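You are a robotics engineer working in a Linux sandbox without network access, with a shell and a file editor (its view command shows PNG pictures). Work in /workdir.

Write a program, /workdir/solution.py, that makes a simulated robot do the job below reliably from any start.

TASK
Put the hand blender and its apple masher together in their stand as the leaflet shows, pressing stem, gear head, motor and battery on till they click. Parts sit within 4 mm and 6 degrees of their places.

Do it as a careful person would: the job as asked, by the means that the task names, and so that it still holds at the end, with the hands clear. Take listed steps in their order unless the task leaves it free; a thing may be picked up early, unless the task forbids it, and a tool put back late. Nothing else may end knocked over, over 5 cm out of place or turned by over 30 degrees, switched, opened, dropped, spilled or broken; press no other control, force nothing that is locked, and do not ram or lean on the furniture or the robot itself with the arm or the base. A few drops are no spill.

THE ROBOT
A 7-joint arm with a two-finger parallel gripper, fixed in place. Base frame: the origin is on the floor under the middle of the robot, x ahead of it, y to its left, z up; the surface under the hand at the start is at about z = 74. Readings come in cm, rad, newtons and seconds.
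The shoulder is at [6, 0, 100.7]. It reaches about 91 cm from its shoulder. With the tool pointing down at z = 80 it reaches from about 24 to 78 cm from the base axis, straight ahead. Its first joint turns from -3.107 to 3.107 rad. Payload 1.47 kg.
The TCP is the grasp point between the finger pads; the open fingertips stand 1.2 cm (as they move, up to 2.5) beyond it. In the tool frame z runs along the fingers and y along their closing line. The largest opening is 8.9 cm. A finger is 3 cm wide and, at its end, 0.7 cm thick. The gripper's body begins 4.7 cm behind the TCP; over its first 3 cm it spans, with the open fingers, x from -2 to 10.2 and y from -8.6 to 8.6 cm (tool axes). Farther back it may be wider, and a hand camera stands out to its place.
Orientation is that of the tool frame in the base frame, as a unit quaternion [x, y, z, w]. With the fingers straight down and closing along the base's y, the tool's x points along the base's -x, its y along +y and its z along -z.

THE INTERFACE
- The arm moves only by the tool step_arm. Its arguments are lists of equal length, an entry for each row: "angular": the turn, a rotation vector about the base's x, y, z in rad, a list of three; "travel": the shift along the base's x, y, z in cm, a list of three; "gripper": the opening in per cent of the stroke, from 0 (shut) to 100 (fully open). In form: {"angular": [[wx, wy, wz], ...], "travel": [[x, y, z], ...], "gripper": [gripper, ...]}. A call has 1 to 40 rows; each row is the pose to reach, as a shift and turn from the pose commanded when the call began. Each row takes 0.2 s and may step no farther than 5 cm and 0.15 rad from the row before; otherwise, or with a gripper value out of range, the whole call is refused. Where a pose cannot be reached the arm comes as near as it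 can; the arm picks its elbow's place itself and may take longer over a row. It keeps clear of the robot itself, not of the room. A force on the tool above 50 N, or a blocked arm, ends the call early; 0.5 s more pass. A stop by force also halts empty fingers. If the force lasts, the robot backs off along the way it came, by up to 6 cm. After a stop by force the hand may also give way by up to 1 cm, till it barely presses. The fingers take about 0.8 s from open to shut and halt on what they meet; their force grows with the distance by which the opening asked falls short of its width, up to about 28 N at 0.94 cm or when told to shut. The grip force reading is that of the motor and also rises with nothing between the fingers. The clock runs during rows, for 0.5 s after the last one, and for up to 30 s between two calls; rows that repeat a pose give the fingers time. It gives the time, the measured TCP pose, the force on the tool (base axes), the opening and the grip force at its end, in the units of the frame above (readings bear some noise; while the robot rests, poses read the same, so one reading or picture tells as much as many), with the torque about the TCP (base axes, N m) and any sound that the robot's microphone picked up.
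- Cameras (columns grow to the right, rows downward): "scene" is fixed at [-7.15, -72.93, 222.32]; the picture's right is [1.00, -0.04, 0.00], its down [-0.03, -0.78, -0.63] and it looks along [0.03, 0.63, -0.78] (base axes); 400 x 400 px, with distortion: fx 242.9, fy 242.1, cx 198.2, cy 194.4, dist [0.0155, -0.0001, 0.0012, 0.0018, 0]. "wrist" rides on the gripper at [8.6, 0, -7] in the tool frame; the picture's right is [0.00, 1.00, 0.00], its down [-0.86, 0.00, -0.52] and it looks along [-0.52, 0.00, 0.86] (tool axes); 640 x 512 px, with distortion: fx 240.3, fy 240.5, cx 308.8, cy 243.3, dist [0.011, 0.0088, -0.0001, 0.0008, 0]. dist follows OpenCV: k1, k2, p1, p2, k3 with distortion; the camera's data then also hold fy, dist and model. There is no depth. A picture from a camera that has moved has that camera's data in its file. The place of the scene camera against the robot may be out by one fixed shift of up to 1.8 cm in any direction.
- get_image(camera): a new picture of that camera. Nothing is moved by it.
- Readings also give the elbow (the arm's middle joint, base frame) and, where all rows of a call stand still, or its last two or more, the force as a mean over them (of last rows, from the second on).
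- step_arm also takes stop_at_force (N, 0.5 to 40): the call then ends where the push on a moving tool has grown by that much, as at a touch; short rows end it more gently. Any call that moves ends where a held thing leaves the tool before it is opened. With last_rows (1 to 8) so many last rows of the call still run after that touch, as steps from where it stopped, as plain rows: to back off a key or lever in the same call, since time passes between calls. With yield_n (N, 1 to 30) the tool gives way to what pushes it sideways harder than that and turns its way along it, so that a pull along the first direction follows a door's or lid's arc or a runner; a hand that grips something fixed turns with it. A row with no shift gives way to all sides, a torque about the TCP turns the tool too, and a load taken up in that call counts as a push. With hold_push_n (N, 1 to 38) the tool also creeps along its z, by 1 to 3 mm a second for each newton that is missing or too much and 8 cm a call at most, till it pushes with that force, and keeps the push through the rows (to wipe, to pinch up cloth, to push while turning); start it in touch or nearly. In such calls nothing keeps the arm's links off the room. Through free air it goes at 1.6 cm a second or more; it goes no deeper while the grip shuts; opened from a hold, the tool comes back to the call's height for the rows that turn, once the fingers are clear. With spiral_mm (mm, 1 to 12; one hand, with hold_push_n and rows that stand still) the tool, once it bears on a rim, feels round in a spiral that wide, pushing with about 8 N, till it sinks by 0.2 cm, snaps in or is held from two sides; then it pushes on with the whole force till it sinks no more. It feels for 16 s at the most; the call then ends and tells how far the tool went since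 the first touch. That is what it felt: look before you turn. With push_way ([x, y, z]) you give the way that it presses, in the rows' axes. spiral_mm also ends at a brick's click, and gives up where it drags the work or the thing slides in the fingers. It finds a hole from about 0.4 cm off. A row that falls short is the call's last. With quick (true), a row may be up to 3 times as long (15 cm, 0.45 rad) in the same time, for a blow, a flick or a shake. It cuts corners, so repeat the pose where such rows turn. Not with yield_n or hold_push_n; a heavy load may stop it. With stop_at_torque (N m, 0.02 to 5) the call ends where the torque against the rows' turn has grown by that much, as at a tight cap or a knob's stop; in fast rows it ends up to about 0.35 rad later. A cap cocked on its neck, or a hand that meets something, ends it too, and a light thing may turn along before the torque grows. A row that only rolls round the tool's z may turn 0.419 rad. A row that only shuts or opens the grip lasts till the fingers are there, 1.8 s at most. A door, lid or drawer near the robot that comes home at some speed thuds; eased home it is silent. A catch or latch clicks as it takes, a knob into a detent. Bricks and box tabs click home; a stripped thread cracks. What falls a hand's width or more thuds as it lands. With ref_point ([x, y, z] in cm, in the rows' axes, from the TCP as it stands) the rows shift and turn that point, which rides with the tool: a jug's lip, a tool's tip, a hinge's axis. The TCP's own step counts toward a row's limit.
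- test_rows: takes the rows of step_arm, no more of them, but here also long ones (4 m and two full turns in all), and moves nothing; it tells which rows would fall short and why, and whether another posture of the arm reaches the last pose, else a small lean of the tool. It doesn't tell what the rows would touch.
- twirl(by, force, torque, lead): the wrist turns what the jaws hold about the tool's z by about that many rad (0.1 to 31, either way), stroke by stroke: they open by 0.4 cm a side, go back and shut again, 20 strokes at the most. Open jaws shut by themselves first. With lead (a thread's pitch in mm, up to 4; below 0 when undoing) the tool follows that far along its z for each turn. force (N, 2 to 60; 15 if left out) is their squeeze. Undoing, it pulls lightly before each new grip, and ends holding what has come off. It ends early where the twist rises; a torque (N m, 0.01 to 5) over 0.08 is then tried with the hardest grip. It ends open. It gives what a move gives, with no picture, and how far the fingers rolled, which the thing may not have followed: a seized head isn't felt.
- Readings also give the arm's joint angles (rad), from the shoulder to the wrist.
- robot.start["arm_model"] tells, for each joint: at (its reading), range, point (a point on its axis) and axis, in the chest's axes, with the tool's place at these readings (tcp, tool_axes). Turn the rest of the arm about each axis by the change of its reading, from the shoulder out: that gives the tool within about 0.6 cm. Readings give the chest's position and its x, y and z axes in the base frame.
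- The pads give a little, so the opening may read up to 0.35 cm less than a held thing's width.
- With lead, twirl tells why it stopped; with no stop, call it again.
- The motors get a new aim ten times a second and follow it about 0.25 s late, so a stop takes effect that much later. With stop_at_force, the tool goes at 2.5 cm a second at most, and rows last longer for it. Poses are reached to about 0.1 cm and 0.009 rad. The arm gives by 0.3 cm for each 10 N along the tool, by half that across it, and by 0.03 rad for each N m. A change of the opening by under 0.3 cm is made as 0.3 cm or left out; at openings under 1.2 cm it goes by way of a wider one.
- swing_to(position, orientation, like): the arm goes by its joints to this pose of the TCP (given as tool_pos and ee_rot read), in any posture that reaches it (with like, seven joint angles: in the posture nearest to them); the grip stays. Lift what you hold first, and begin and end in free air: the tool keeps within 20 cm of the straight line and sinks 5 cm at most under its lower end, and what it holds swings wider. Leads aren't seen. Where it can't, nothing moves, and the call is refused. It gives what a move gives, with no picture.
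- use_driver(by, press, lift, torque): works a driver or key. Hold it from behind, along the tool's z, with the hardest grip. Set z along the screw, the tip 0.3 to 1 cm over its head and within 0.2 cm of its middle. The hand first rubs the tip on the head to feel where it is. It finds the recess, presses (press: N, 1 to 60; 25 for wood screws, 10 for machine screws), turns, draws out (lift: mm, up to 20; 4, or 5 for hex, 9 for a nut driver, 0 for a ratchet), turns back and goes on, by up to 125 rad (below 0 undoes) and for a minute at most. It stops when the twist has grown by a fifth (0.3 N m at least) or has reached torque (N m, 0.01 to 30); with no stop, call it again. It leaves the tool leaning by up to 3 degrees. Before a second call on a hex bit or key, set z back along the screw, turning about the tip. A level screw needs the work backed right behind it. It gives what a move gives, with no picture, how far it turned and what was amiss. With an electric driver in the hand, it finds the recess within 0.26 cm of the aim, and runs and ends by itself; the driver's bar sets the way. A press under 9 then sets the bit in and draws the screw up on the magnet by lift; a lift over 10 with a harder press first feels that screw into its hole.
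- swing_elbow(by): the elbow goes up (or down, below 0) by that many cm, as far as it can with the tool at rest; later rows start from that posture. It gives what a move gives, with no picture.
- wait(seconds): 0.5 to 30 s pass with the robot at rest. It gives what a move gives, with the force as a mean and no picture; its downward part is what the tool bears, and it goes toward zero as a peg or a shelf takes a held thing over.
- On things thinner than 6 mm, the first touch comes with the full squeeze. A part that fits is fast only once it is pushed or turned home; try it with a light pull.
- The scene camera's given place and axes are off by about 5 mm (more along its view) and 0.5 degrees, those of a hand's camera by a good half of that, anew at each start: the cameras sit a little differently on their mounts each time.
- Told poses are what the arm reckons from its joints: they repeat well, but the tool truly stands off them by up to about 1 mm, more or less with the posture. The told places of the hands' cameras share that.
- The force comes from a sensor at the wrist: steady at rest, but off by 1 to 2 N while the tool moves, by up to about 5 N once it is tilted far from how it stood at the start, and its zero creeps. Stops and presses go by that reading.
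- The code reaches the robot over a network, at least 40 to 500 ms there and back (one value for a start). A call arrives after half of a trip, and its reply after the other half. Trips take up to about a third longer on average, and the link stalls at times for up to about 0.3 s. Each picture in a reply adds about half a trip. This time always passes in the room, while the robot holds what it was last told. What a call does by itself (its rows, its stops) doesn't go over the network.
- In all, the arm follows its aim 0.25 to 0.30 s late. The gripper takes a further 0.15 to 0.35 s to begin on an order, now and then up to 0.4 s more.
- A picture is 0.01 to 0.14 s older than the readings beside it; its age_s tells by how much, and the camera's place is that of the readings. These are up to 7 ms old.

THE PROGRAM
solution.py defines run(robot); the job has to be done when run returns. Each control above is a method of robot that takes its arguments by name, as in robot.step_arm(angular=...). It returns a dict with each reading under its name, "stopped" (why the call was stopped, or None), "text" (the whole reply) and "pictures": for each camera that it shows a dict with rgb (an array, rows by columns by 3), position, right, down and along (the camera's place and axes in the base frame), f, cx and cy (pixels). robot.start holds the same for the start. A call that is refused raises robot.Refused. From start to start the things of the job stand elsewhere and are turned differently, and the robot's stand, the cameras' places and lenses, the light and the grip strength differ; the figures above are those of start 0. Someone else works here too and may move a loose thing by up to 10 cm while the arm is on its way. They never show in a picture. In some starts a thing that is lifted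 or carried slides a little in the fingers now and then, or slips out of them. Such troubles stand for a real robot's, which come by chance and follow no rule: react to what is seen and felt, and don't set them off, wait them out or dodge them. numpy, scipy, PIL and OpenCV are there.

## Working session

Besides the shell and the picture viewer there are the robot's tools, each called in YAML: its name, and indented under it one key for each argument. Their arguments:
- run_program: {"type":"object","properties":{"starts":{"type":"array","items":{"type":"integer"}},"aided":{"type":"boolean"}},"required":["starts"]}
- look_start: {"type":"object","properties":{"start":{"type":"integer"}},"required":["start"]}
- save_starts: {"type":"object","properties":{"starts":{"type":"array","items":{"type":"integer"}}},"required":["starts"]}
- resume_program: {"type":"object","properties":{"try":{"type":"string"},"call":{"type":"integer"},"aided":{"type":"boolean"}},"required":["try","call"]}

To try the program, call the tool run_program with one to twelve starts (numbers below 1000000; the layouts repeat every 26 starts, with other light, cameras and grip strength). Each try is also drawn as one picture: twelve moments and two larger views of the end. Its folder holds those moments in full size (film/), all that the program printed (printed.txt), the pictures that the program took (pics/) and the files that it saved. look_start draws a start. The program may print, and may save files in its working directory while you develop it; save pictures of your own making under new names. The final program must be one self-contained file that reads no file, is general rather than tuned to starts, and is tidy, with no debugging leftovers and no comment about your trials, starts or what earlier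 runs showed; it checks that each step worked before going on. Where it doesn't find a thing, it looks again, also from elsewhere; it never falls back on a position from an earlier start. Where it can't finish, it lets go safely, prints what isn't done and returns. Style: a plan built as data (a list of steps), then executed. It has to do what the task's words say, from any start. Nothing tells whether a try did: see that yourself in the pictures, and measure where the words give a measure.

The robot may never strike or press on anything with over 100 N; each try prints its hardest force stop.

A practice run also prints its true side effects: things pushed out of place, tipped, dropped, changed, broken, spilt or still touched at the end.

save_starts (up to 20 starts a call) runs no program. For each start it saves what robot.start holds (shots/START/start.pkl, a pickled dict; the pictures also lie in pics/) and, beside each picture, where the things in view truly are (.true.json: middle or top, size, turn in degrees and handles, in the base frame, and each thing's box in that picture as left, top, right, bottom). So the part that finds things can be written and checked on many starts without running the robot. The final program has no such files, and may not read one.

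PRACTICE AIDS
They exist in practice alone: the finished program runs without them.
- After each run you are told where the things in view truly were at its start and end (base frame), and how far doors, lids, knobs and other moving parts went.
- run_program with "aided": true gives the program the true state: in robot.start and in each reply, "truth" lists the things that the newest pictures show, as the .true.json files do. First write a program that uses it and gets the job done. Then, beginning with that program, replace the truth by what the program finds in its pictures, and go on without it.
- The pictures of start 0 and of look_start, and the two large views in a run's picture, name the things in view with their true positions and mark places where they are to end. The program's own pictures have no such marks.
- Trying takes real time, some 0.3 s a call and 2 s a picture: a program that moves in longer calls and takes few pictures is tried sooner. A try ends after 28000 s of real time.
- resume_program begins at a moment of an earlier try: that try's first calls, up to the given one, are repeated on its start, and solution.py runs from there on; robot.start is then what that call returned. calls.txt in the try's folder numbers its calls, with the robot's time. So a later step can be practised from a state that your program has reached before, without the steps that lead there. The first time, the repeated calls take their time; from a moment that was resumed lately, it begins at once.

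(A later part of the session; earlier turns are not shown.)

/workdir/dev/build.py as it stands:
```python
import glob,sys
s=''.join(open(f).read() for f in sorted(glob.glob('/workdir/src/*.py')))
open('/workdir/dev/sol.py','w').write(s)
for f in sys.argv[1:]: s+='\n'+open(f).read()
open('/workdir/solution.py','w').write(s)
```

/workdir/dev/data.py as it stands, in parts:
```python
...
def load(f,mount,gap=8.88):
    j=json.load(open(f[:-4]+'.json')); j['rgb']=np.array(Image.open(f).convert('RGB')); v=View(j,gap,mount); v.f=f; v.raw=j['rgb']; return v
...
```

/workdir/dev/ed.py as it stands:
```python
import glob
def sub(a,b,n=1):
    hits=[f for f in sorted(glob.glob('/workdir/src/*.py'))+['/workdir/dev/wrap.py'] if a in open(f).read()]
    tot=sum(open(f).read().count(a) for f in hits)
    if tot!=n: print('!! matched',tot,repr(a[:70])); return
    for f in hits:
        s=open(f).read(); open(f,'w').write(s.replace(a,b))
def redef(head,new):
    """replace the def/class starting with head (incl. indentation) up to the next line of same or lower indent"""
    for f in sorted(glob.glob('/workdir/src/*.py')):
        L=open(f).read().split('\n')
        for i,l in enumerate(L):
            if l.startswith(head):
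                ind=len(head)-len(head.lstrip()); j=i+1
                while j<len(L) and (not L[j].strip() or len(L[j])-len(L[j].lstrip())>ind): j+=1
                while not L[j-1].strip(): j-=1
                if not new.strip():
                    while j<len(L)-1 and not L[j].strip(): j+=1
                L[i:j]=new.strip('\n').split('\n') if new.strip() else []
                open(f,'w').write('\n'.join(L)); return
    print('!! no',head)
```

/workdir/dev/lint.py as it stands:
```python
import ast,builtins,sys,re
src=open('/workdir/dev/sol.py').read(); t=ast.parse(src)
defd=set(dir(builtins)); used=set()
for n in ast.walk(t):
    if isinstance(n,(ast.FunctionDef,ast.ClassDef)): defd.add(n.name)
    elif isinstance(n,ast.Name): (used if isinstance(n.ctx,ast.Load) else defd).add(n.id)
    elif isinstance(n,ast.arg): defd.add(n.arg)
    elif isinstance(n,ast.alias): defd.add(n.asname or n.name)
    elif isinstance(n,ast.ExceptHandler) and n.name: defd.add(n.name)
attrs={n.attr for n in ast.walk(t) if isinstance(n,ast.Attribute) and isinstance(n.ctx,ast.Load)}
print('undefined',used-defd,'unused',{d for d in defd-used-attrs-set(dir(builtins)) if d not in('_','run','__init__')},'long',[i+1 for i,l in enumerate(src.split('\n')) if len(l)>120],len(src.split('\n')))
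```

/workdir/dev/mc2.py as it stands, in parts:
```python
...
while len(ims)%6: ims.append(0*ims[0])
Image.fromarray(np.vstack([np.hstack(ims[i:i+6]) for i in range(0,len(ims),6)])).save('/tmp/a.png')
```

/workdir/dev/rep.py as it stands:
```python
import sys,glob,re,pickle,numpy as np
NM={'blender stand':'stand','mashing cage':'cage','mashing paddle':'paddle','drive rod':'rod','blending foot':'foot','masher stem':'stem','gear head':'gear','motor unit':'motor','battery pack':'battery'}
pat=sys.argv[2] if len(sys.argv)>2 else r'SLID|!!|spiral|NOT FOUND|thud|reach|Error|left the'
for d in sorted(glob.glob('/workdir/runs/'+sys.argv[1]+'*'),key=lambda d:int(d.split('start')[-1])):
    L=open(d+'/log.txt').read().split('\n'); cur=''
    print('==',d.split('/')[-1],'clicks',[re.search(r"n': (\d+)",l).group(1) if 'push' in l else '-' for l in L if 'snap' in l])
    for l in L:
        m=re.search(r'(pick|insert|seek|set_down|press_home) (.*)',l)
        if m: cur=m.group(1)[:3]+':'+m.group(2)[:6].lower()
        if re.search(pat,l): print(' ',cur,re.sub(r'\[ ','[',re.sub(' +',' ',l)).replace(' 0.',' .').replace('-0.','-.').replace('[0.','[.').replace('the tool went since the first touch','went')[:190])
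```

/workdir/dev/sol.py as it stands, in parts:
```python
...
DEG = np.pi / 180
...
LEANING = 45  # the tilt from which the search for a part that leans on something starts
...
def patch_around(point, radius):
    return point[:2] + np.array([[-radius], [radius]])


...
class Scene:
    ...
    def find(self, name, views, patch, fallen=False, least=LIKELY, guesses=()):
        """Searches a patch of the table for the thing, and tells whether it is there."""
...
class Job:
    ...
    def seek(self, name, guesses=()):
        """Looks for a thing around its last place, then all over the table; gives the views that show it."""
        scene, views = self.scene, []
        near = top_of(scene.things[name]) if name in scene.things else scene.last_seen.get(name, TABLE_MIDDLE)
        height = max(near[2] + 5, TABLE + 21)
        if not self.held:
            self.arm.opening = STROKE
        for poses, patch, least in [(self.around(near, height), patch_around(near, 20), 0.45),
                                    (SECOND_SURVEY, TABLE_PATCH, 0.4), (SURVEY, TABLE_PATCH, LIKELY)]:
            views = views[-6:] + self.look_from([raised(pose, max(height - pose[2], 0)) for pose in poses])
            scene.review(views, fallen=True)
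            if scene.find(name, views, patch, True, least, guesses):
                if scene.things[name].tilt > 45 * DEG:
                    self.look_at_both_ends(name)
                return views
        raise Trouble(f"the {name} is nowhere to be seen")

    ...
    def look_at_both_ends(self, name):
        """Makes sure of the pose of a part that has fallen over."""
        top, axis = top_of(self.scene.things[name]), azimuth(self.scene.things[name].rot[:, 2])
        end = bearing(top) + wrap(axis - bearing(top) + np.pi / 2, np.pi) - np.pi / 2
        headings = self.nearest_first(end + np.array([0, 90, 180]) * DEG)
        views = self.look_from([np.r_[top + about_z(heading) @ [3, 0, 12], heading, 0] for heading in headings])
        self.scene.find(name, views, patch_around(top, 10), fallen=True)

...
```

run_program:
  starts: [96,100,101,102,103,104,105,106,107,108]
  aided: false

```text
start 96: the program ran to its end; ended at 372 s after 161 calls; force stops 0; side effects: none; picture: runs/026_start96/film.png
truly, at the start (base frame, cm): blender stand middle [73.6, 20.7, 75.9], turned 113.0 degrees; mashing cage middle [62.9, -6.6, 75.8], turned 110.0 degrees; mashing paddle middle [58.7, 16.9, 75.7], turned -67.0 degrees; drive rod middle [52.2, 8.7, 78.7], turned 89.0 degrees; blending foot middle [51.4, 36.0, 81.0], turned -131.0 degrees; drive rod middle [52.0, 2.7, 78.7], turned 89.0 degrees; masher stem middle [77.7, -7.2, 79.6], turned -169.0 degrees; gear head middle [63.0, 40.2, 76.6], turned 90.0 degrees; motor unit middle [52.2, 27.3, 80.0], turned -86.0 degrees; battery pack middle [51.2, -15.7, 76.3], turned -15.0 degrees; screw band middle [51.8, 48.9, 75.0], turned 90.0 degrees
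truly, at the end (base frame, cm): blender stand middle [73.6, 20.7, 75.9], turned 113.0 degrees; mashing cage middle [75.7, 15.9, 77.2], turned 96.0 degrees; blending foot middle [71.3, 26.1, 82.4], turned -100.0 degrees; masher stem middle [75.7, 15.9, 84.1], turned -178.0 degrees; gear head middle [75.7, 15.9, 90.7], turned 31.0 degrees; motor unit middle [71.3, 26.1, 93.9], turned 114.0 degrees; battery pack middle [71.3, 26.1, 101.1], turned -30.0 degrees; rod holder middle [52.1, 5.7, 75.6], turned -91.0 degrees
The blender and the masher are assembled.

start 100: the program ran to its end; ended at 374 s after 165 calls; force stops 0; side effects: none; picture: runs/026_start100/film.png
truly, at the start (base frame, cm): blender stand middle [48.1, -0.1, 75.9], turned -8.0 degrees; mashing cage middle [62.4, -33.5, 75.8], turned 138.0 degrees; mashing paddle middle [58.4, 15.1, 75.7], turned 84.0 degrees; drive rod middle [32.3, -6.7, 78.7], turned 89.0 degrees; blending foot middle [47.2, 17.6, 81.0], turned -178.0 degrees; drive rod middle [32.3, -12.7, 78.7], turned 89.0 degrees; masher stem middle [50.6, -22.9, 79.6], turned 4.0 degrees; gear head middle [38.1, 14.0, 76.6], turned -146.0 degrees; motor unit middle [30.8, 0.8, 80.0], turned 59.0 degrees; battery pack middle [38.6, -25.1, 76.3], turned 84.0 degrees; rod holder middle [32.3, -9.7, 75.6], turned -91.0 degrees; leaflet middle [75.9, -0.3, 87.3], turned -91.0 degrees; screw band middle [40.5, 33.3, 75.0], turned 90.0 degrees
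truly, at the end (base frame, cm): blender stand middle [48.1, -0.1, 75.9], turned -8.0 degrees; mashing cage middle [43.1, 0.6, 77.2], turned 172.0 degrees; blending foot middle [53.8, -0.9, 82.4], turned -179.0 degrees; masher stem middle [43.1, 0.6, 84.1], turned 8.0 degrees; gear head middle [43.1, 0.6, 90.7], turned 158.0 degrees; motor unit middle [53.8, -0.9, 93.9], turned -8.0 degrees; battery pack middle [53.8, -0.9, 101.1], turned 93.0 degrees; rod holder middle [32.2, -9.7, 75.6], turned -91.0 degrees
The blender and the masher are assembled.

start 101: the program ran to its end; ended at 1697 s after 468 calls; force stops 0; side effects: none; picture: runs/026_start101/film.png
truly, at the start (base frame, cm): blender stand middle [63.7, -13.1, 75.9], turned -94.0 degrees; mashing cage middle [51.1, -36.0, 75.8], turned -72.0 degrees; mashing paddle middle [75.8, -10.7, 75.7], turned 6.0 degrees; drive rod middle [48.9, -12.1, 78.7], turned 71.0 degrees; blending foot middle [68.5, 11.7, 81.0], turned 28.0 degrees; drive rod middle [47.0, -17.8, 78.7], turned 71.0 degrees; masher stem middle [80.0, -36.2, 79.6], turned -132.0 degrees; gear head middle [50.6, -2.0, 76.6], turned 154.0 degrees; motor unit middle [58.9, 5.7, 80.0], turned 163.0 degrees; battery pack middle [49.0, -26.3, 76.3], turned -107.0 degrees; screw band middle [46.8, 28.9, 75.0], turned 90.0 degrees; screw band middle [55.5, 28.3, 75.0], turned 90.0 degrees; glass lid middle [49.1, 38.3, 75.4], turned 90.0 degrees; screw band middle [64.2, 28.9, 75.0], turned 90.0 degrees; glass lid middle [56.9, 38.3, 75.4], turned 90.0 degrees; rod holder middle [48.0, -14.9, 75.6], turned -109.0 degrees
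truly, at the end (base frame, cm): blender stand middle [63.7, -13.1, 75.9], turned -94.0 degrees; mashing cage middle [64.1, -7.9, 77.2], turned -73.0 degrees; drive rod middle [11.2, -13.7, 5.1], turned 137.0 degrees; blending foot middle [68.5, 11.7, 81.0], turned 28.0 degrees; drive rod middle [47.0, -17.8, 78.7], turned 71.0 degrees; masher stem middle [64.1, -7.9, 84.1], turned 101.0 degrees; gear head middle [50.7, -1.9, 76.6], turned 154.0 degrees; motor unit middle [58.9, 5.7, 80.0], turned 163.0 degrees; battery pack middle [49.0, -26.3, 76.3], turned -107.0 degrees; rod holder middle [48.0, -14.9, 75.6], turned -109.0 degrees
stem: it slipped out of the fingers
first rod: it slipped out of the fingers
first rod: the first rod is nowhere to be seen
first rod: the hand cannot get at it
first rod: the arm does not reach there
first rod: the first rod is not where it was
first rod: the arm does not reach there
first rod: the first rod is not where it was
first rod: the arm does not reach there
first rod: the first rod is not where it was
first rod: the arm does not reach there
first rod: the first rod is not where it was
first rod: the arm does not reach there
first rod: the first rod is not where it was
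first rod: the hand cannot get at it
first rod: the arm does not reach there
The first rod could not be put in its place.
Not done: first rod onto stem, gear head onto stem, foot onto stand, second rod onto foot, motor onto foot, battery onto motor

start 102: the program ran to its end; ended at 365 s after 164 calls; force stops 0; side effects: none; picture: runs/026_start102/film.png
truly, at the start (base frame, cm): blender stand middle [59.8, 1.1, 75.9], turned -101.0 degrees; mashing cage middle [58.9, -19.7, 75.8], turned 85.0 degrees; mashing paddle middle [47.9, 19.5, 75.7], turned -116.0 degrees; drive rod middle [46.9, -2.1, 78.7], turned 66.0 degrees; blending foot middle [64.6, 18.6, 81.0], turned 35.0 degrees; drive rod middle [44.5, -7.6, 78.7], turned 66.0 degrees; masher stem middle [71.6, -19.7, 79.6], turned 36.0 degrees; gear head middle [77.0, 14.4, 76.6], turned 69.0 degrees; motor unit middle [61.0, 29.0, 80.0], turned -25.0 degrees; battery pack middle [48.8, -18.1, 76.3], turned -113.0 degrees; rod holder middle [45.7, -4.9, 75.6], turned -114.0 degrees
truly, at the end (base frame, cm): blender stand middle [59.8, 1.1, 75.9], turned -101.0 degrees; mashing cage middle [60.9, 6.3, 77.2], turned 88.0 degrees; blending foot middle [58.7, -4.4, 82.4], turned 11.0 degrees; masher stem middle [60.9, 6.3, 84.1], turned 39.0 degrees; gear head middle [61.0, 6.3, 90.7], turned 39.0 degrees; motor unit middle [58.7, -4.4, 93.9], turned -103.0 degrees; battery pack middle [58.7, -4.4, 101.1], turned -111.0 degrees; rod holder middle [45.7, -4.9, 75.6], turned -114.0 degrees
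The blender and the masher are assembled.

start 103: the program ran to its end; ended at 356 s after 163 calls; force stops 0; side effects: none; picture: runs/026_start103/film.png
truly, at the start (base frame, cm): blender stand middle [51.2, 15.3, 75.9], turned 5.0 degrees; mashing cage middle [48.1, -12.2, 75.8], turned 162.0 degrees; mashing paddle middle [45.6, 30.2, 75.7], turned 159.0 degrees; drive rod middle [44.8, 4.7, 78.7], turned 99.0 degrees; blending foot middle [76.0, 34.9, 81.0], turned 24.0 degrees; drive rod middle [45.7, -1.2, 78.7], turned 99.0 degrees; masher stem middle [60.2, -3.9, 79.6], turned 118.0 degrees; gear head middle [58.9, 29.0, 76.6], turned -52.0 degrees; motor unit middle [67.7, 10.6, 80.0], turned -138.0 degrees; battery pack middle [51.2, -23.1, 76.3], turned 80.0 degrees; screw band middle [41.8, 43.9, 75.0], turned 90.0 degrees; screw band middle [50.5, 43.3, 75.0], turned 90.0 degrees; glass lid middle [44.1, 53.3, 75.4], turned 90.0 degrees; glass lid middle [51.9, 53.3, 75.4], turned 90.0 degrees; rod holder middle [45.2, 1.7, 75.6], turned -81.0 degrees; screw band middle [59.2, 43.9, 75.0], turned 90.0 degrees
truly, at the end (base frame, cm): blender stand middle [51.2, 15.3, 75.9], turned 5.0 degrees; mashing cage middle [46.2, 14.9, 77.2], turned 148.0 degrees; blending foot middle [57.1, 15.9, 82.4], turned 151.0 degrees; masher stem middle [46.2, 14.9, 84.1], turned 120.0 degrees; gear head middle [46.2, 14.9, 90.7], turned -43.0 degrees; motor unit middle [57.1, 15.9, 93.9], turned 5.0 degrees; battery pack middle [57.1, 15.9, 101.1], turned 84.0 degrees; rod holder middle [45.2, 1.7, 75.6], turned -81.0 degrees
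The blender and the masher are assembled.

start 104: the program ran to its end; ended at 416 s after 161 calls; force stops 0; side effects: none; picture: runs/026_start104/film.png
truly, at the start (base frame, cm): blender stand middle [54.9, 1.3, 75.9], turned -82.0 degrees; mashing cage middle [40.3, 9.1, 75.8], turned 74.0 degrees; mashing paddle middle [31.4, 23.8, 75.7], turned -137.0 degrees; drive rod middle [38.3, -4.9, 78.7], turned 75.0 degrees; blending foot middle [63.3, 19.9, 81.0], turned -40.0 degrees; masher stem middle [60.2, -26.7, 79.6], turned 118.0 degrees; gear head middle [41.3, 23.8, 76.6], turned -24.0 degrees; motor unit middle [59.4, 29.5, 80.0], turned 45.0 degrees; battery pack middle [49.3, -15.9, 76.3], turned -33.0 degrees; screw band middle [45.5, 38.3, 75.0], turned 90.0 degrees; screw band middle [54.2, 38.9, 75.0], turned 90.0 degrees; screw band middle [36.8, 38.9, 75.0], turned 90.0 degrees; screw band middle [62.9, 38.3, 75.0], turned 90.0 degrees; glass lid middle [46.9, 48.3, 75.4], turned 90.0 degrees; glass lid middle [39.1, 48.3, 75.4], turned 90.0 degrees; glass lid middle [54.7, 48.3, 75.4], turned 90.0 degrees
truly, at the end (base frame, cm): blender stand middle [55.0, 1.3, 75.9], turned -82.0 degrees; mashing cage middle [54.4, 6.4, 77.2], turned 64.0 degrees; blending foot middle [55.9, -4.4, 82.4], turned -74.0 degrees; masher stem middle [54.4, 6.4, 84.1], turned 123.0 degrees; gear head middle [54.4, 6.4, 90.7], turned -19.0 degrees; motor unit middle [55.9, -4.4, 93.9], turned -83.0 degrees; battery pack middle [55.9, -4.4, 101.1], turned -22.0 degrees; rod holder middle [37.5, -7.8, 75.6], turned -105.0 degrees
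The blender and the masher are assembled.

start 105: the program ran to its end; ended at 381 s after 169 calls; force stops 0; side effects: none; picture: runs/026_start105/film.png
truly, at the start (base frame, cm): blender stand middle [48.4, -3.2, 75.9], turned -85.0 degrees; mashing cage middle [48.1, -21.1, 75.8], turned 99.0 degrees; mashing paddle middle [34.3, 11.1, 75.7], turned 151.0 degrees; drive rod middle [37.2, -11.9, 78.7], turned 75.0 degrees; blending foot middle [63.3, 25.2, 81.0], turned -82.0 degrees; masher stem middle [60.7, -22.3, 79.6], turned -11.0 degrees; gear head middle [51.5, 17.4, 76.6], turned 98.0 degrees; motor unit middle [43.7, 22.1, 80.0], turned 79.0 degrees; battery pack middle [41.1, -34.0, 76.3], turned 84.0 degrees; screw band middle [45.5, 33.3, 75.0], turned 90.0 degrees; screw band middle [36.8, 33.9, 75.0], turned 90.0 degrees; screw band middle [54.2, 33.9, 75.0], turned 90.0 degrees; screw band middle [62.9, 33.3, 75.0], turned 90.0 degrees; glass lid middle [46.9, 43.3, 75.4], turned 90.0 degrees; glass lid middle [39.1, 43.3, 75.4], turned 90.0 degrees; lid board middle [50.8, 43.3, 74.4], turned 90.0 degrees
truly, at the end (base frame, cm): blender stand middle [48.4, -3.3, 75.9], turned -85.0 degrees; mashing cage middle [48.1, 2.0, 77.2], turned 124.0 degrees; blending foot middle [48.8, -9.0, 82.4], turned -79.0 degrees; masher stem middle [48.1, 2.0, 84.1], turned -17.0 degrees; gear head middle [48.1, 2.0, 90.7], turned 95.0 degrees; motor unit middle [48.8, -9.0, 93.9], turned -85.0 degrees; battery pack middle [48.8, -9.0, 101.1], turned 80.0 degrees; rod holder middle [36.4, -14.8, 75.6], turned -105.0 degrees
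battery: it has moved
battery: it has moved
The blender and the masher are assembled.

start 106: the program ran to its end; ended at 668 s after 242 calls; force stops 0; side effects: none; picture: runs/026_start106/film.png
truly, at the start (base frame, cm): blender stand middle [53.9, -6.2, 75.9], turned -78.0 degrees; mashing cage middle [48.1, -26.8, 75.8], turned 38.0 degrees; mashing paddle middle [48.0, 21.7, 75.7], turned 109.0 degrees; drive rod middle [39.0, -11.1, 78.7], turned 89.0 degrees; blending foot middle [66.2, 4.2, 81.0], turned 176.0 degrees; drive rod middle [38.8, -17.1, 78.7], turned 89.0 degrees; masher stem middle [62.5, -32.0, 79.6], turned -21.0 degrees; gear head middle [34.4, 5.0, 76.6], turned -117.0 degrees; motor unit middle [50.7, 12.3, 80.0], turned -89.0 degrees; battery pack middle [37.1, -26.0, 76.3], turned -33.0 degrees; rod holder middle [38.9, -14.1, 75.6], turned -91.0 degrees; leaflet middle [81.6, -2.4, 87.3], turned -93.0 degrees
truly, at the end (base frame, cm): blender stand middle [53.9, -6.2, 75.9], turned -78.0 degrees; mashing cage middle [53.0, -1.1, 77.2], turned 55.0 degrees; blending foot middle [55.1, -11.8, 82.4], turned 137.0 degrees; masher stem middle [53.0, -1.1, 84.1], turned -17.0 degrees; gear head middle [53.0, -1.1, 90.7], turned -110.0 degrees; motor unit middle [55.1, -11.8, 93.9], turned -78.0 degrees; battery pack middle [55.1, -11.8, 101.1], turned -32.0 degrees; rod holder middle [38.8, -14.1, 75.6], turned -91.0 degrees
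motor: it slipped out of the fingers
motor: the fingers touched something on their way down
The blender and the masher are assembled.

start 107: the program ran to its end; ended at 369 s after 169 calls; force stops 0; side effects: none; picture: runs/026_start107/film.png
truly, at the start (base frame, cm): blender stand middle [62.9, -8.1, 75.9], turned 58.0 degrees; mashing cage middle [59.2, -30.3, 75.8], turned -11.0 degrees; mashing paddle middle [44.8, 1.0, 75.7], turned 37.0 degrees; drive rod middle [44.6, -15.8, 78.7], turned 106.0 degrees; blending foot middle [72.6, 15.3, 81.0], turned 34.0 degrees; drive rod middle [46.3, -21.5, 78.7], turned 106.0 degrees; masher stem middle [74.1, -35.1, 79.6], turned 64.0 degrees; gear head middle [51.3, 16.2, 76.6], turned -138.0 degrees; motor unit middle [61.7, 12.7, 80.0], turned 52.0 degrees; battery pack middle [44.5, -31.6, 76.3], turned -159.0 degrees; rod holder middle [45.4, -18.6, 75.6], turned -74.0 degrees
truly, at the end (base frame, cm): blender stand middle [62.9, -8.1, 75.9], turned 58.0 degrees; mashing cage middle [60.3, -12.6, 77.2], turned -6.0 degrees; blending foot middle [66.0, -3.2, 82.4], turned 30.0 degrees; masher stem middle [60.3, -12.6, 84.1], turned 123.0 degrees; gear head middle [60.3, -12.6, 90.7], turned -169.0 degrees; motor unit middle [66.0, -3.2, 93.9], turned 60.0 degrees; battery pack middle [66.0, -3.2, 101.1], turned -166.0 degrees; rod holder middle [45.4, -18.6, 75.6], turned -74.0 degrees
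The blender and the masher are assembled.

start 108: the program ran to its end; ended at 457 s after 171 calls; force stops 0; side effects: none; picture: runs/026_start108/film.png
truly, at the start (base frame, cm): blender stand middle [72.0, 15.9, 75.9], turned -89.0 degrees; mashing cage middle [47.1, -10.0, 75.8], turned 48.0 degrees; mashing paddle middle [47.3, 20.7, 75.7], turned 38.0 degrees; drive rod middle [51.4, 7.7, 78.7], turned 76.0 degrees; blending foot middle [68.3, 38.7, 81.0], turned -48.0 degrees; drive rod middle [50.0, 1.9, 78.7], turned 76.0 degrees; masher stem middle [64.8, -4.3, 79.6], turned -80.0 degrees; gear head middle [55.9, 28.9, 76.6], turned -53.0 degrees; motor unit middle [57.6, 38.2, 80.0], turned -146.0 degrees; battery pack middle [59.2, 15.0, 76.3], turned 35.0 degrees; rod holder middle [50.7, 4.8, 75.6], turned -104.0 degrees
truly, at the end (base frame, cm): blender stand middle [72.0, 15.9, 75.9], turned -89.0 degrees; mashing cage middle [72.1, 21.1, 77.2], turned 96.0 degrees; blending foot middle [72.1, 10.1, 82.4], turned -54.0 degrees; masher stem middle [72.1, 21.1, 84.1], turned -91.0 degrees; gear head middle [72.1, 21.1, 90.7], turned -58.0 degrees; motor unit middle [72.1, 10.1, 93.9], turned -91.0 degrees; battery pack middle [72.1, 10.1, 101.1], turned -10.0 degrees; rod holder middle [50.6, 4.8, 75.6], turned -104.0 degrees
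gear head: the arm does not reach there
The blender and the masher are assembled.
```

```bash
cd /workdir; ls runs/026_start101/pics/*.png | sed 's/.*\///; s/_wrist.png//' | tr '\n' ' ' | cut -c1-500; echo; sed -n 84,125p runs/026_start101/calls.txt | tr '\n' ';'; python3 - <<'E'
import json,glob
for f in sorted(glob.glob('/workdir/runs/026_start101/pics/*wrist.json'))[18:48]:
    j=json.load(open(f)); print(f[-14:-11],[round(x,1) for x in j['position']],end='; ')
E
```

```text
000_scene.png 000 005 007 010 013 015 018 021 024 027 033 035 041 043 048 051 053 059 061 066 069 071 080 083 085 088 090 093 096 098 103 105 111 113 116 118 121 123 125 128 130 133 135 137 142 144 149 151 157 159 161 164 166 170 172 180 182 184 192 194 196 199 201 203 205 207 209 212 214 216 218 220 223 226 228 230 232 234 237 239 241 243 246 248 250 252 254 256 259 261 263 265 267 269 272 274 276 278 281 283 285 287 289 292 294 299 301 303 306 308 310 312 314 316 318 321 323 325 327 329 331 33

84 202.7 s step_arm;85 205.4 s step_arm;86 205.5 s get_image;87 210.5 s step_arm;88 210.7 s get_image;89 215.7 s step_arm;90 215.8 s get_image;91 225.4 s step_arm;92 225.5 s get_image;93 229.1 s step_arm;94 229.2 s get_image;95 233.4 s step_arm;96 233.6 s get_image;97 237.2 s step_arm;98 237.3 s get_image;99 241.5 s step_arm;100 241.6 s get_image;101 245.2 s step_arm;102 245.3 s get_image;103 262.7 s step_arm;104 262.8 s get_image;105 267.4 s step_arm;106 267.5 s get_image;107 272.1 s step_arm;108 272.2 s get_image;109 280.0 s step_arm;110 283.1 s swing_to;111 290.4 s step_arm;112 290.5 s get_image;113 293.4 s step_arm;114 293.6 s get_image;115 298.2 s step_arm;116 299.9 s step_arm;117 301.7 s step_arm;118 301.8 s get_image;119 310.5 s step_arm;120 310.6 s get_image;121 313.4 s step_arm;122 314.9 s step_arm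;123 316.7 s step_arm;124 320.9 s step_arm;125 321.0 s get_image;061 [66.5, -16.3, 91.0]; 066 [66.5, -16.2, 92.3]; 069 [76.2, -33.7, 103.4]; 071 [82.9, -38.1, 99.1]; 080 [63.2, -23.2, 105.0]; 083 [75.0, -19.2, 104.9]; 085 [67.0, -9.5, 104.8]; 088 [64.1, -16.5, 101.0]; 090 [76.2, -15.0, 100.9]; 093 [75.1, -30.4, 100.9]; 096 [78.8, -25.6, 102.6]; 098 [81.4, -28.2, 94.8]; 103 [81.2, -28.1, 92.3]; 105 [58.5, -33.8, 89.8]; 111 [52.7, -38.0, 103.1]; 113 [65.1, -37.4, 103.1]; 116 [60.3, -25.9, 103.0]; 118 [43.0, 36.6, 109.4]; 121 [62.0, 33.5, 109.3]; 123 [67.9, 2.0, 109.5]; 125 [46.0, 0.2, 109.4]; 128 [64.0, -31.5, 109.3]; 130 [43.0, -34.4, 109.5]; 133 [52.5, -43.2, 100.8]; 135 [68.5, -39.5, 100.8]; 137 [64.8, -23.4, 100.8]; 142 [55.2, -38.9, 103.9]; 144 [57.1, -35.9, 96.4]; 149 [57.1, -35.9, 90.3]; 151 [51.3, 23.8, 82.1]; 
```

```bash
cd /workdir && cat > dev/sheet.py <<'E'
# sheet.py RUN n n n ... : wrist pictures by file number (or #index), 4 a row
import sys,glob,cv2,numpy as np
F=sorted(glob.glob(f'/workdir/runs/{sys.argv[1]}/pics/*wrist.png'),key=lambda f:int(f.split('/')[-1].split('_')[0])); ims=[]
for a in sys.argv[2:]:
    f=F[int(a[1:])] if a[0]=='i' else [f for f in F if int(f.split('/')[-1].split('_')[0])==int(a)][0]
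    im=cv2.resize(np.clip(cv2.imread(f)[:420]*1.3,0,255).astype('uint8'),None,fx=.62,fy=.62,interpolation=cv2.INTER_AREA); cv2.putText(im,f.split('/')[-1][:3],(3,14),0,.5,(0,255,255)); ims.append(im)
while len(ims)%3: ims.append(0*ims[0])
cv2.imwrite('/tmp/a.png',np.vstack([np.hstack(ims[i:i+3]) for i in range(0,len(ims),3)]))
E
python3 - <<'E'
import json,glob
for f in sorted(glob.glob('/workdir/runs/026_start101/pics/*wrist.json'))[48:64]:
    j=json.load(open(f)); print(f[-13:-10],[round(x,1) for x in j['position']],end='; ')
E
sed -n 140,170p runs/026_start101/calls.txt | tr '\n' ';'; python3 dev/sheet.py 026_start101 180 182 184 192 194 196
```

```text
57_ [43.9, 18.4, 103.1]; 59_ [55.7, 14.4, 103.2]; 61_ [47.9, 4.8, 103.2]; 64_ [48.5, 12.3, 99.9]; 66_ [49.7, 3.8, 95.9]; 70_ [63.8, -8.0, 104.1]; 72_ [65.0, -16.4, 96.9]; 80_ [65.0, -16.4, 100.5]; 82_ [48.9, -12.1, 100.0]; 84_ [49.9, -20.7, 93.9]; 92_ [47.5, -16.0, 103.1]; 94_ [59.0, -11.2, 103.2]; 96_ [50.5, -2.1, 103.1]; 99_ [43.0, 36.5, 109.4]; 01_ [62.1, 33.5, 109.4]; 03_ [67.8, 2.0, 109.4]; 140 357.6 s step_arm;141 360.3 s step_arm;142 363.0 s step_arm;143 364.0 s step_arm;144 366.3 s step_arm;145 368.0 s step_arm;146 368.1 s get_image;147 373.0 s step_arm;148 373.1 s get_image;149 376.1 s step_arm;150 376.2 s get_image;151 378.8 s step_arm;152 380.5 s step_arm;153 382.2 s step_arm;154 383.9 s step_arm;155 385.3 s step_arm;156 388.2 s step_arm;157 388.3 s get_image;158 393.4 s step_arm;159 393.5 s get_image;160 398.5 s step_arm;161 398.6 s get_image;162 408.6 s step_arm;163 408.7 s get_image;164 412.3 s step_arm;165 412.5 s get_image;166 416.7 s step_arm;167 416.8 s get_image;168 420.4 s step_arm;169 420.5 s get_image;170 424.7 s step_arm;
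```

View /tmp/a.png

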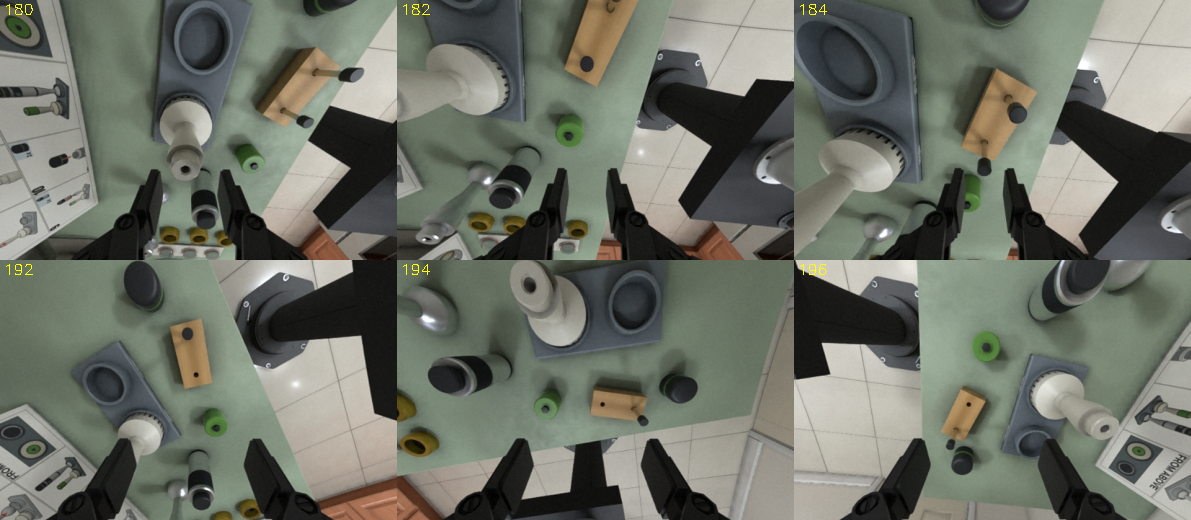

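```bash
cd /workdir && python3 - <<'E'
exec(open('/workdir/dev/ed.py').read())
sub('''            if scene.find(name, views, patch, True, least, guesses):
                if scene.things[name].tilt > 45 * DEG:
                    self.look_at_both_ends(name)
                return views
''','''            if scene.find(name, views, patch, True, least, guesses):
                if scene.things[name].tilt < LEANING * DEG or self.look_at_both_ends(name):
                    return views
                del scene.things[name]
''')
sub('''"""Makes sure of the pose of a part that has fallen over."""''','''"""Makes sure of the pose of a part that seems to have fallen over, and tells whether it is really there."""''')
sub('''        self.scene.find(name, views, patch_around(top, 10), fallen=True)''','''        return self.scene.find(name, views, patch_around(top, 10), fallen=True)''')
E
grep -h -A9 " seek " runs/02[0-4]*/log.txt | grep " find .* v3 " | awk '{print}' | sed 's/.*find //; s/\[.*err//; s/\[[0-9.]*s\]//; s/yaw.*//' | awk '{q=0; for(i=1;i<=NF;i++) if($i=="q") q=$(i+1); if(q>0 && q<0.52) print}' | sort | head -50; python3 dev/build.py dev/wrap.py && python3 dev/lint.py
```

```text
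battery v3 q 0.49  [-0.07 -0.25  0.  ] tilt 0.0/0 
battery v3 q 0.50  [51.15  0.02 70.68] tilt 127.0/90 
battery v3 q 0.50  [52.2   0.08 68.83] tilt 12.5/90 
first rod v3 q 0.35  [ 5.3   1.42 -8.76] tilt 58.9/0 
first rod v3 q 0.39  [ 4.32 -8.65 -6.65] tilt 100.8/0 
first rod v3 q 0.44  [ 4.28 -8.33 -7.16] tilt 93.6/0 
first rod v3 q 0.46  [ 1.4   0.4  -1.28] tilt 87.7/90 
first rod v3 q 0.47  [32.47  2.22 -0.66] tilt 65.8/5 
first rod v3 q 0.48  [ 1.23  0.27 -1.21] tilt 76.3/90 
first rod v3 q 0.48  [ 1.4  -0.01 -1.26] tilt 78.4/90 
first rod v3 q 0.49  [ 1.35  0.16 -0.96] tilt 78.2/90 
first rod v3 q 0.49  [ 5.26 -0.23 -6.75] tilt 101.4/0 
first rod v3 q 0.49  [-2.11 -4.06 -0.56] tilt 72.9/90 
first rod v3 q 0.50  [-2.44 21.37  0.47] tilt 65.2/0 
first rod v3 q 0.50  [20.61 10.94  1.05] tilt 94.5/0 
first rod v3 q 0.51  [ 1.01  0.41 -0.47] tilt 83.0/90 
first rod v3 q 0.51  [ 1.3   0.25 -1.16] tilt 83.9/90 
foot v3 q 0.40  [ 17.19 -33.28   7.7 ] tilt 92.0/95 
foot v3 q 0.43  [25.77 84.02 72.78] tilt 105.0/95 
foot v3 q 0.46  [-0.06 -0.06  0.03] tilt 94.8/95 
foot v3 q 0.46  [-0.19 -0.16  0.13] tilt 94.7/95 
foot v3 q 0.47  [-0.09 -0.21  0.13] tilt 94.7/95 
foot v3 q 0.47  [0.22 0.14 0.03] tilt 94.9/95 
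foot v3 q 0.49  [-0.1   0.01  0.01] tilt 95.1/95 
foot v3 q 0.49  [-0.15 -0.14  0.03] tilt 93.7/95 
foot v3 q 0.49  [0.22 0.16 0.07] tilt 94.8/95 
foot v3 q 0.50  [36.83 29.8  74.96] tilt 113.4/95 
foot v3 q 0.51  [ 0.09  0.08 -0.27] tilt 93.1/95 
foot v3 q 0.51  [ 15.02 -32.95   5.2 ] tilt 107.2/95 
second rod v3 q 0.49  [-3.14  3.4   0.21] tilt 85.9/87 
second rod v3 q 0.50  [-0.77  0.13  0.14] tilt 90.6/87 
stem v3 q 0.35  [ 0.95  1.06 -5.56] tilt 93.2/41 
stem v3 q 0.35  [15.07  4.65 -2.43] tilt 162.6/41 
undefined set() unused set() long [] 1804
```

run_program:
  starts: [106,108]
  aided: true

```text
start 106: the program ran to its end; ended at 447 s after 168 calls; force stops 0; side effects: none; picture: runs/027_start106/film.png
truly, at the start (base frame, cm): blender stand middle [53.9, -6.2, 75.9], turned -78.0 degrees; mashing cage middle [48.1, -26.8, 75.8], turned 38.0 degrees; mashing paddle middle [48.0, 21.7, 75.7], turned 109.0 degrees; drive rod middle [39.0, -11.1, 78.7], turned 89.0 degrees; blending foot middle [66.2, 4.2, 81.0], turned 176.0 degrees; drive rod middle [38.8, -17.1, 78.7], turned 89.0 degrees; masher stem middle [62.5, -32.0, 79.6], turned -21.0 degrees; gear head middle [34.4, 5.0, 76.6], turned -117.0 degrees; motor unit middle [50.7, 12.3, 80.0], turned -89.0 degrees; battery pack middle [37.1, -26.0, 76.3], turned -33.0 degrees; rod holder middle [38.9, -14.1, 75.6], turned -91.0 degrees; leaflet middle [81.6, -2.4, 87.3], turned -93.0 degrees
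truly, at the end (base frame, cm): blender stand middle [53.9, -6.2, 75.9], turned -78.0 degrees; mashing cage middle [53.0, -1.1, 77.2], turned 56.0 degrees; blending foot middle [55.1, -11.7, 82.4], turned 161.0 degrees; masher stem middle [53.0, -1.1, 84.1], turned -14.0 degrees; gear head middle [53.0, -1.1, 90.7], turned -111.0 degrees; motor unit middle [55.1, -11.7, 93.9], turned -76.0 degrees; battery pack middle [55.1, -11.7, 101.1], turned -26.0 degrees; rod holder middle [38.9, -14.1, 75.6], turned -91.0 degrees
paddle: it slipped out of the fingers
The blender and the masher are assembled.
calls 168 t 446.8

start 108: the program ran to its end; ended at 536 s after 200 calls; force stops 0; side effects: none; picture: runs/027_start108/film.png
truly, at the start (base frame, cm): blender stand middle [72.0, 15.9, 75.9], turned -89.0 degrees; mashing cage middle [47.1, -10.0, 75.8], turned 48.0 degrees; mashing paddle middle [47.3, 20.7, 75.7], turned 38.0 degrees; drive rod middle [51.4, 7.7, 78.7], turned 76.0 degrees; blending foot middle [68.3, 38.7, 81.0], turned -48.0 degrees; drive rod middle [50.0, 1.9, 78.7], turned 76.0 degrees; masher stem middle [64.8, -4.3, 79.6], turned -80.0 degrees; gear head middle [55.9, 28.9, 76.6], turned -53.0 degrees; motor unit middle [57.6, 38.2, 80.0], turned -146.0 degrees; battery pack middle [59.2, 15.0, 76.3], turned 35.0 degrees; rod holder middle [50.7, 4.8, 75.6], turned -104.0 degrees
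truly, at the end (base frame, cm): blender stand middle [72.0, 15.9, 75.9], turned -89.0 degrees; mashing cage middle [72.1, 21.1, 77.2], turned 93.0 degrees; blending foot middle [72.2, 10.0, 82.4], turned -57.0 degrees; masher stem middle [72.1, 21.1, 84.1], turned -89.0 degrees; gear head middle [72.1, 21.1, 90.7], turned -144.0 degrees; motor unit middle [72.2, 10.0, 93.9], turned -92.0 degrees; battery pack middle [72.2, 10.0, 101.1], turned -18.0 degrees; rod holder middle [50.6, 4.8, 75.6], turned -104.0 degrees
gear head: the arm does not reach there
gear head: the arm does not reach there
gear head: it cannot be lined up as it is held
battery: it has moved
battery: it has moved
The blender and the masher are assembled.
calls 200 t 535.5
```

```bash
cd /workdir && ls src dev runs | head -150 && cat dev/r.sh && wc -l src/*.py
```

```text
dev:
base.py
build.py
calib.py
cases.pkl
data.py
drop.py
drops.py
e1.py
e10.py
e11.py
e2.py
e3.py
e4.py
e5.py
e6.py
e7.py
e8.py
e9.py
ed.py
fit008.pkl
geo.py
ins.py
layouts.pkl
lint.py
mc.py
mc2.py
mkres.py
mont.py
norod.py
r.sh
rep.py
res.py
sheet.py
short.py
show.py
snap
sol.py
t1.py
t2.py
t3.py
t4.py
wrap.py

runs:
003_start1
004_start17
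005_start1
006_start1
007_start1
008_start26
008_start28
008_start29
008_start30
008_start33
008_start34
008_start36
008_start44
008_start48
008_start49
009_start3
010_start0
010_start2
011_start0
011_start2
012_start2
013_start1
013_start3
013_start4
013_start5
013_start6
013_start7
014_start0
014_start10
014_start11
014_start12
014_start13
014_start3
014_start4
014_start5
014_start8
014_start9
015_start0
015_start12
015_start14
015_start15
015_start3
015_start4
016_start16
016_start17
016_start18
016_start19
017_start20
017_start21
017_start22
017_start23
018_start10
018_start11
018_start13
018_start24
018_start25
018_start5
018_start8
018_start9
019_start1
019_start10
019_start12
019_start15
019_start2
019_start24
019_start6
019_start7
020_start16
020_start17
020_start20
020_start21
020_start22
020_start23
021_start16
021_start17
021_start20
021_start21
021_start22
021_start23
022_start52
022_start53
022_start54
022_start55
022_start56
022_start57
022_start58
022_start59
022_start60
022_start61
022_start62
022_start63
023_start60
024_start64
024_start65
024_start66
024_start67
024_start68
024_start69
024_start70
024_start71
024_start72
024_start73
024_start74
024_start75
025_start65
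python3 /workdir/dev/rep.py $1 'find.* v[369] |choose.*False|NONE|best_shove|SLID|spiral|!! [^i]|!! it [^s]|NOT F|Error' | awk '!/^  .? ?[0-9]/' | sed 's/ q \[.*\] \[/ [/; s/yaw [-0-9]*\/[-0-9.]*//; s/| fit q[^|]*//' | cut -c1-150 | awk '{k=$1 $4 $5; c[k]++; if(c[k]<=4 || /==/) print; if(/==/) delete c}'
  265 src/a_shapes.py
  213 src/b_vision.py
  158 src/c_search.py
  258 src/d_arm.py
  164 src/e_scene.py
  268 src/f_grasps.py
  477 src/g_job.py
 1803 total
```

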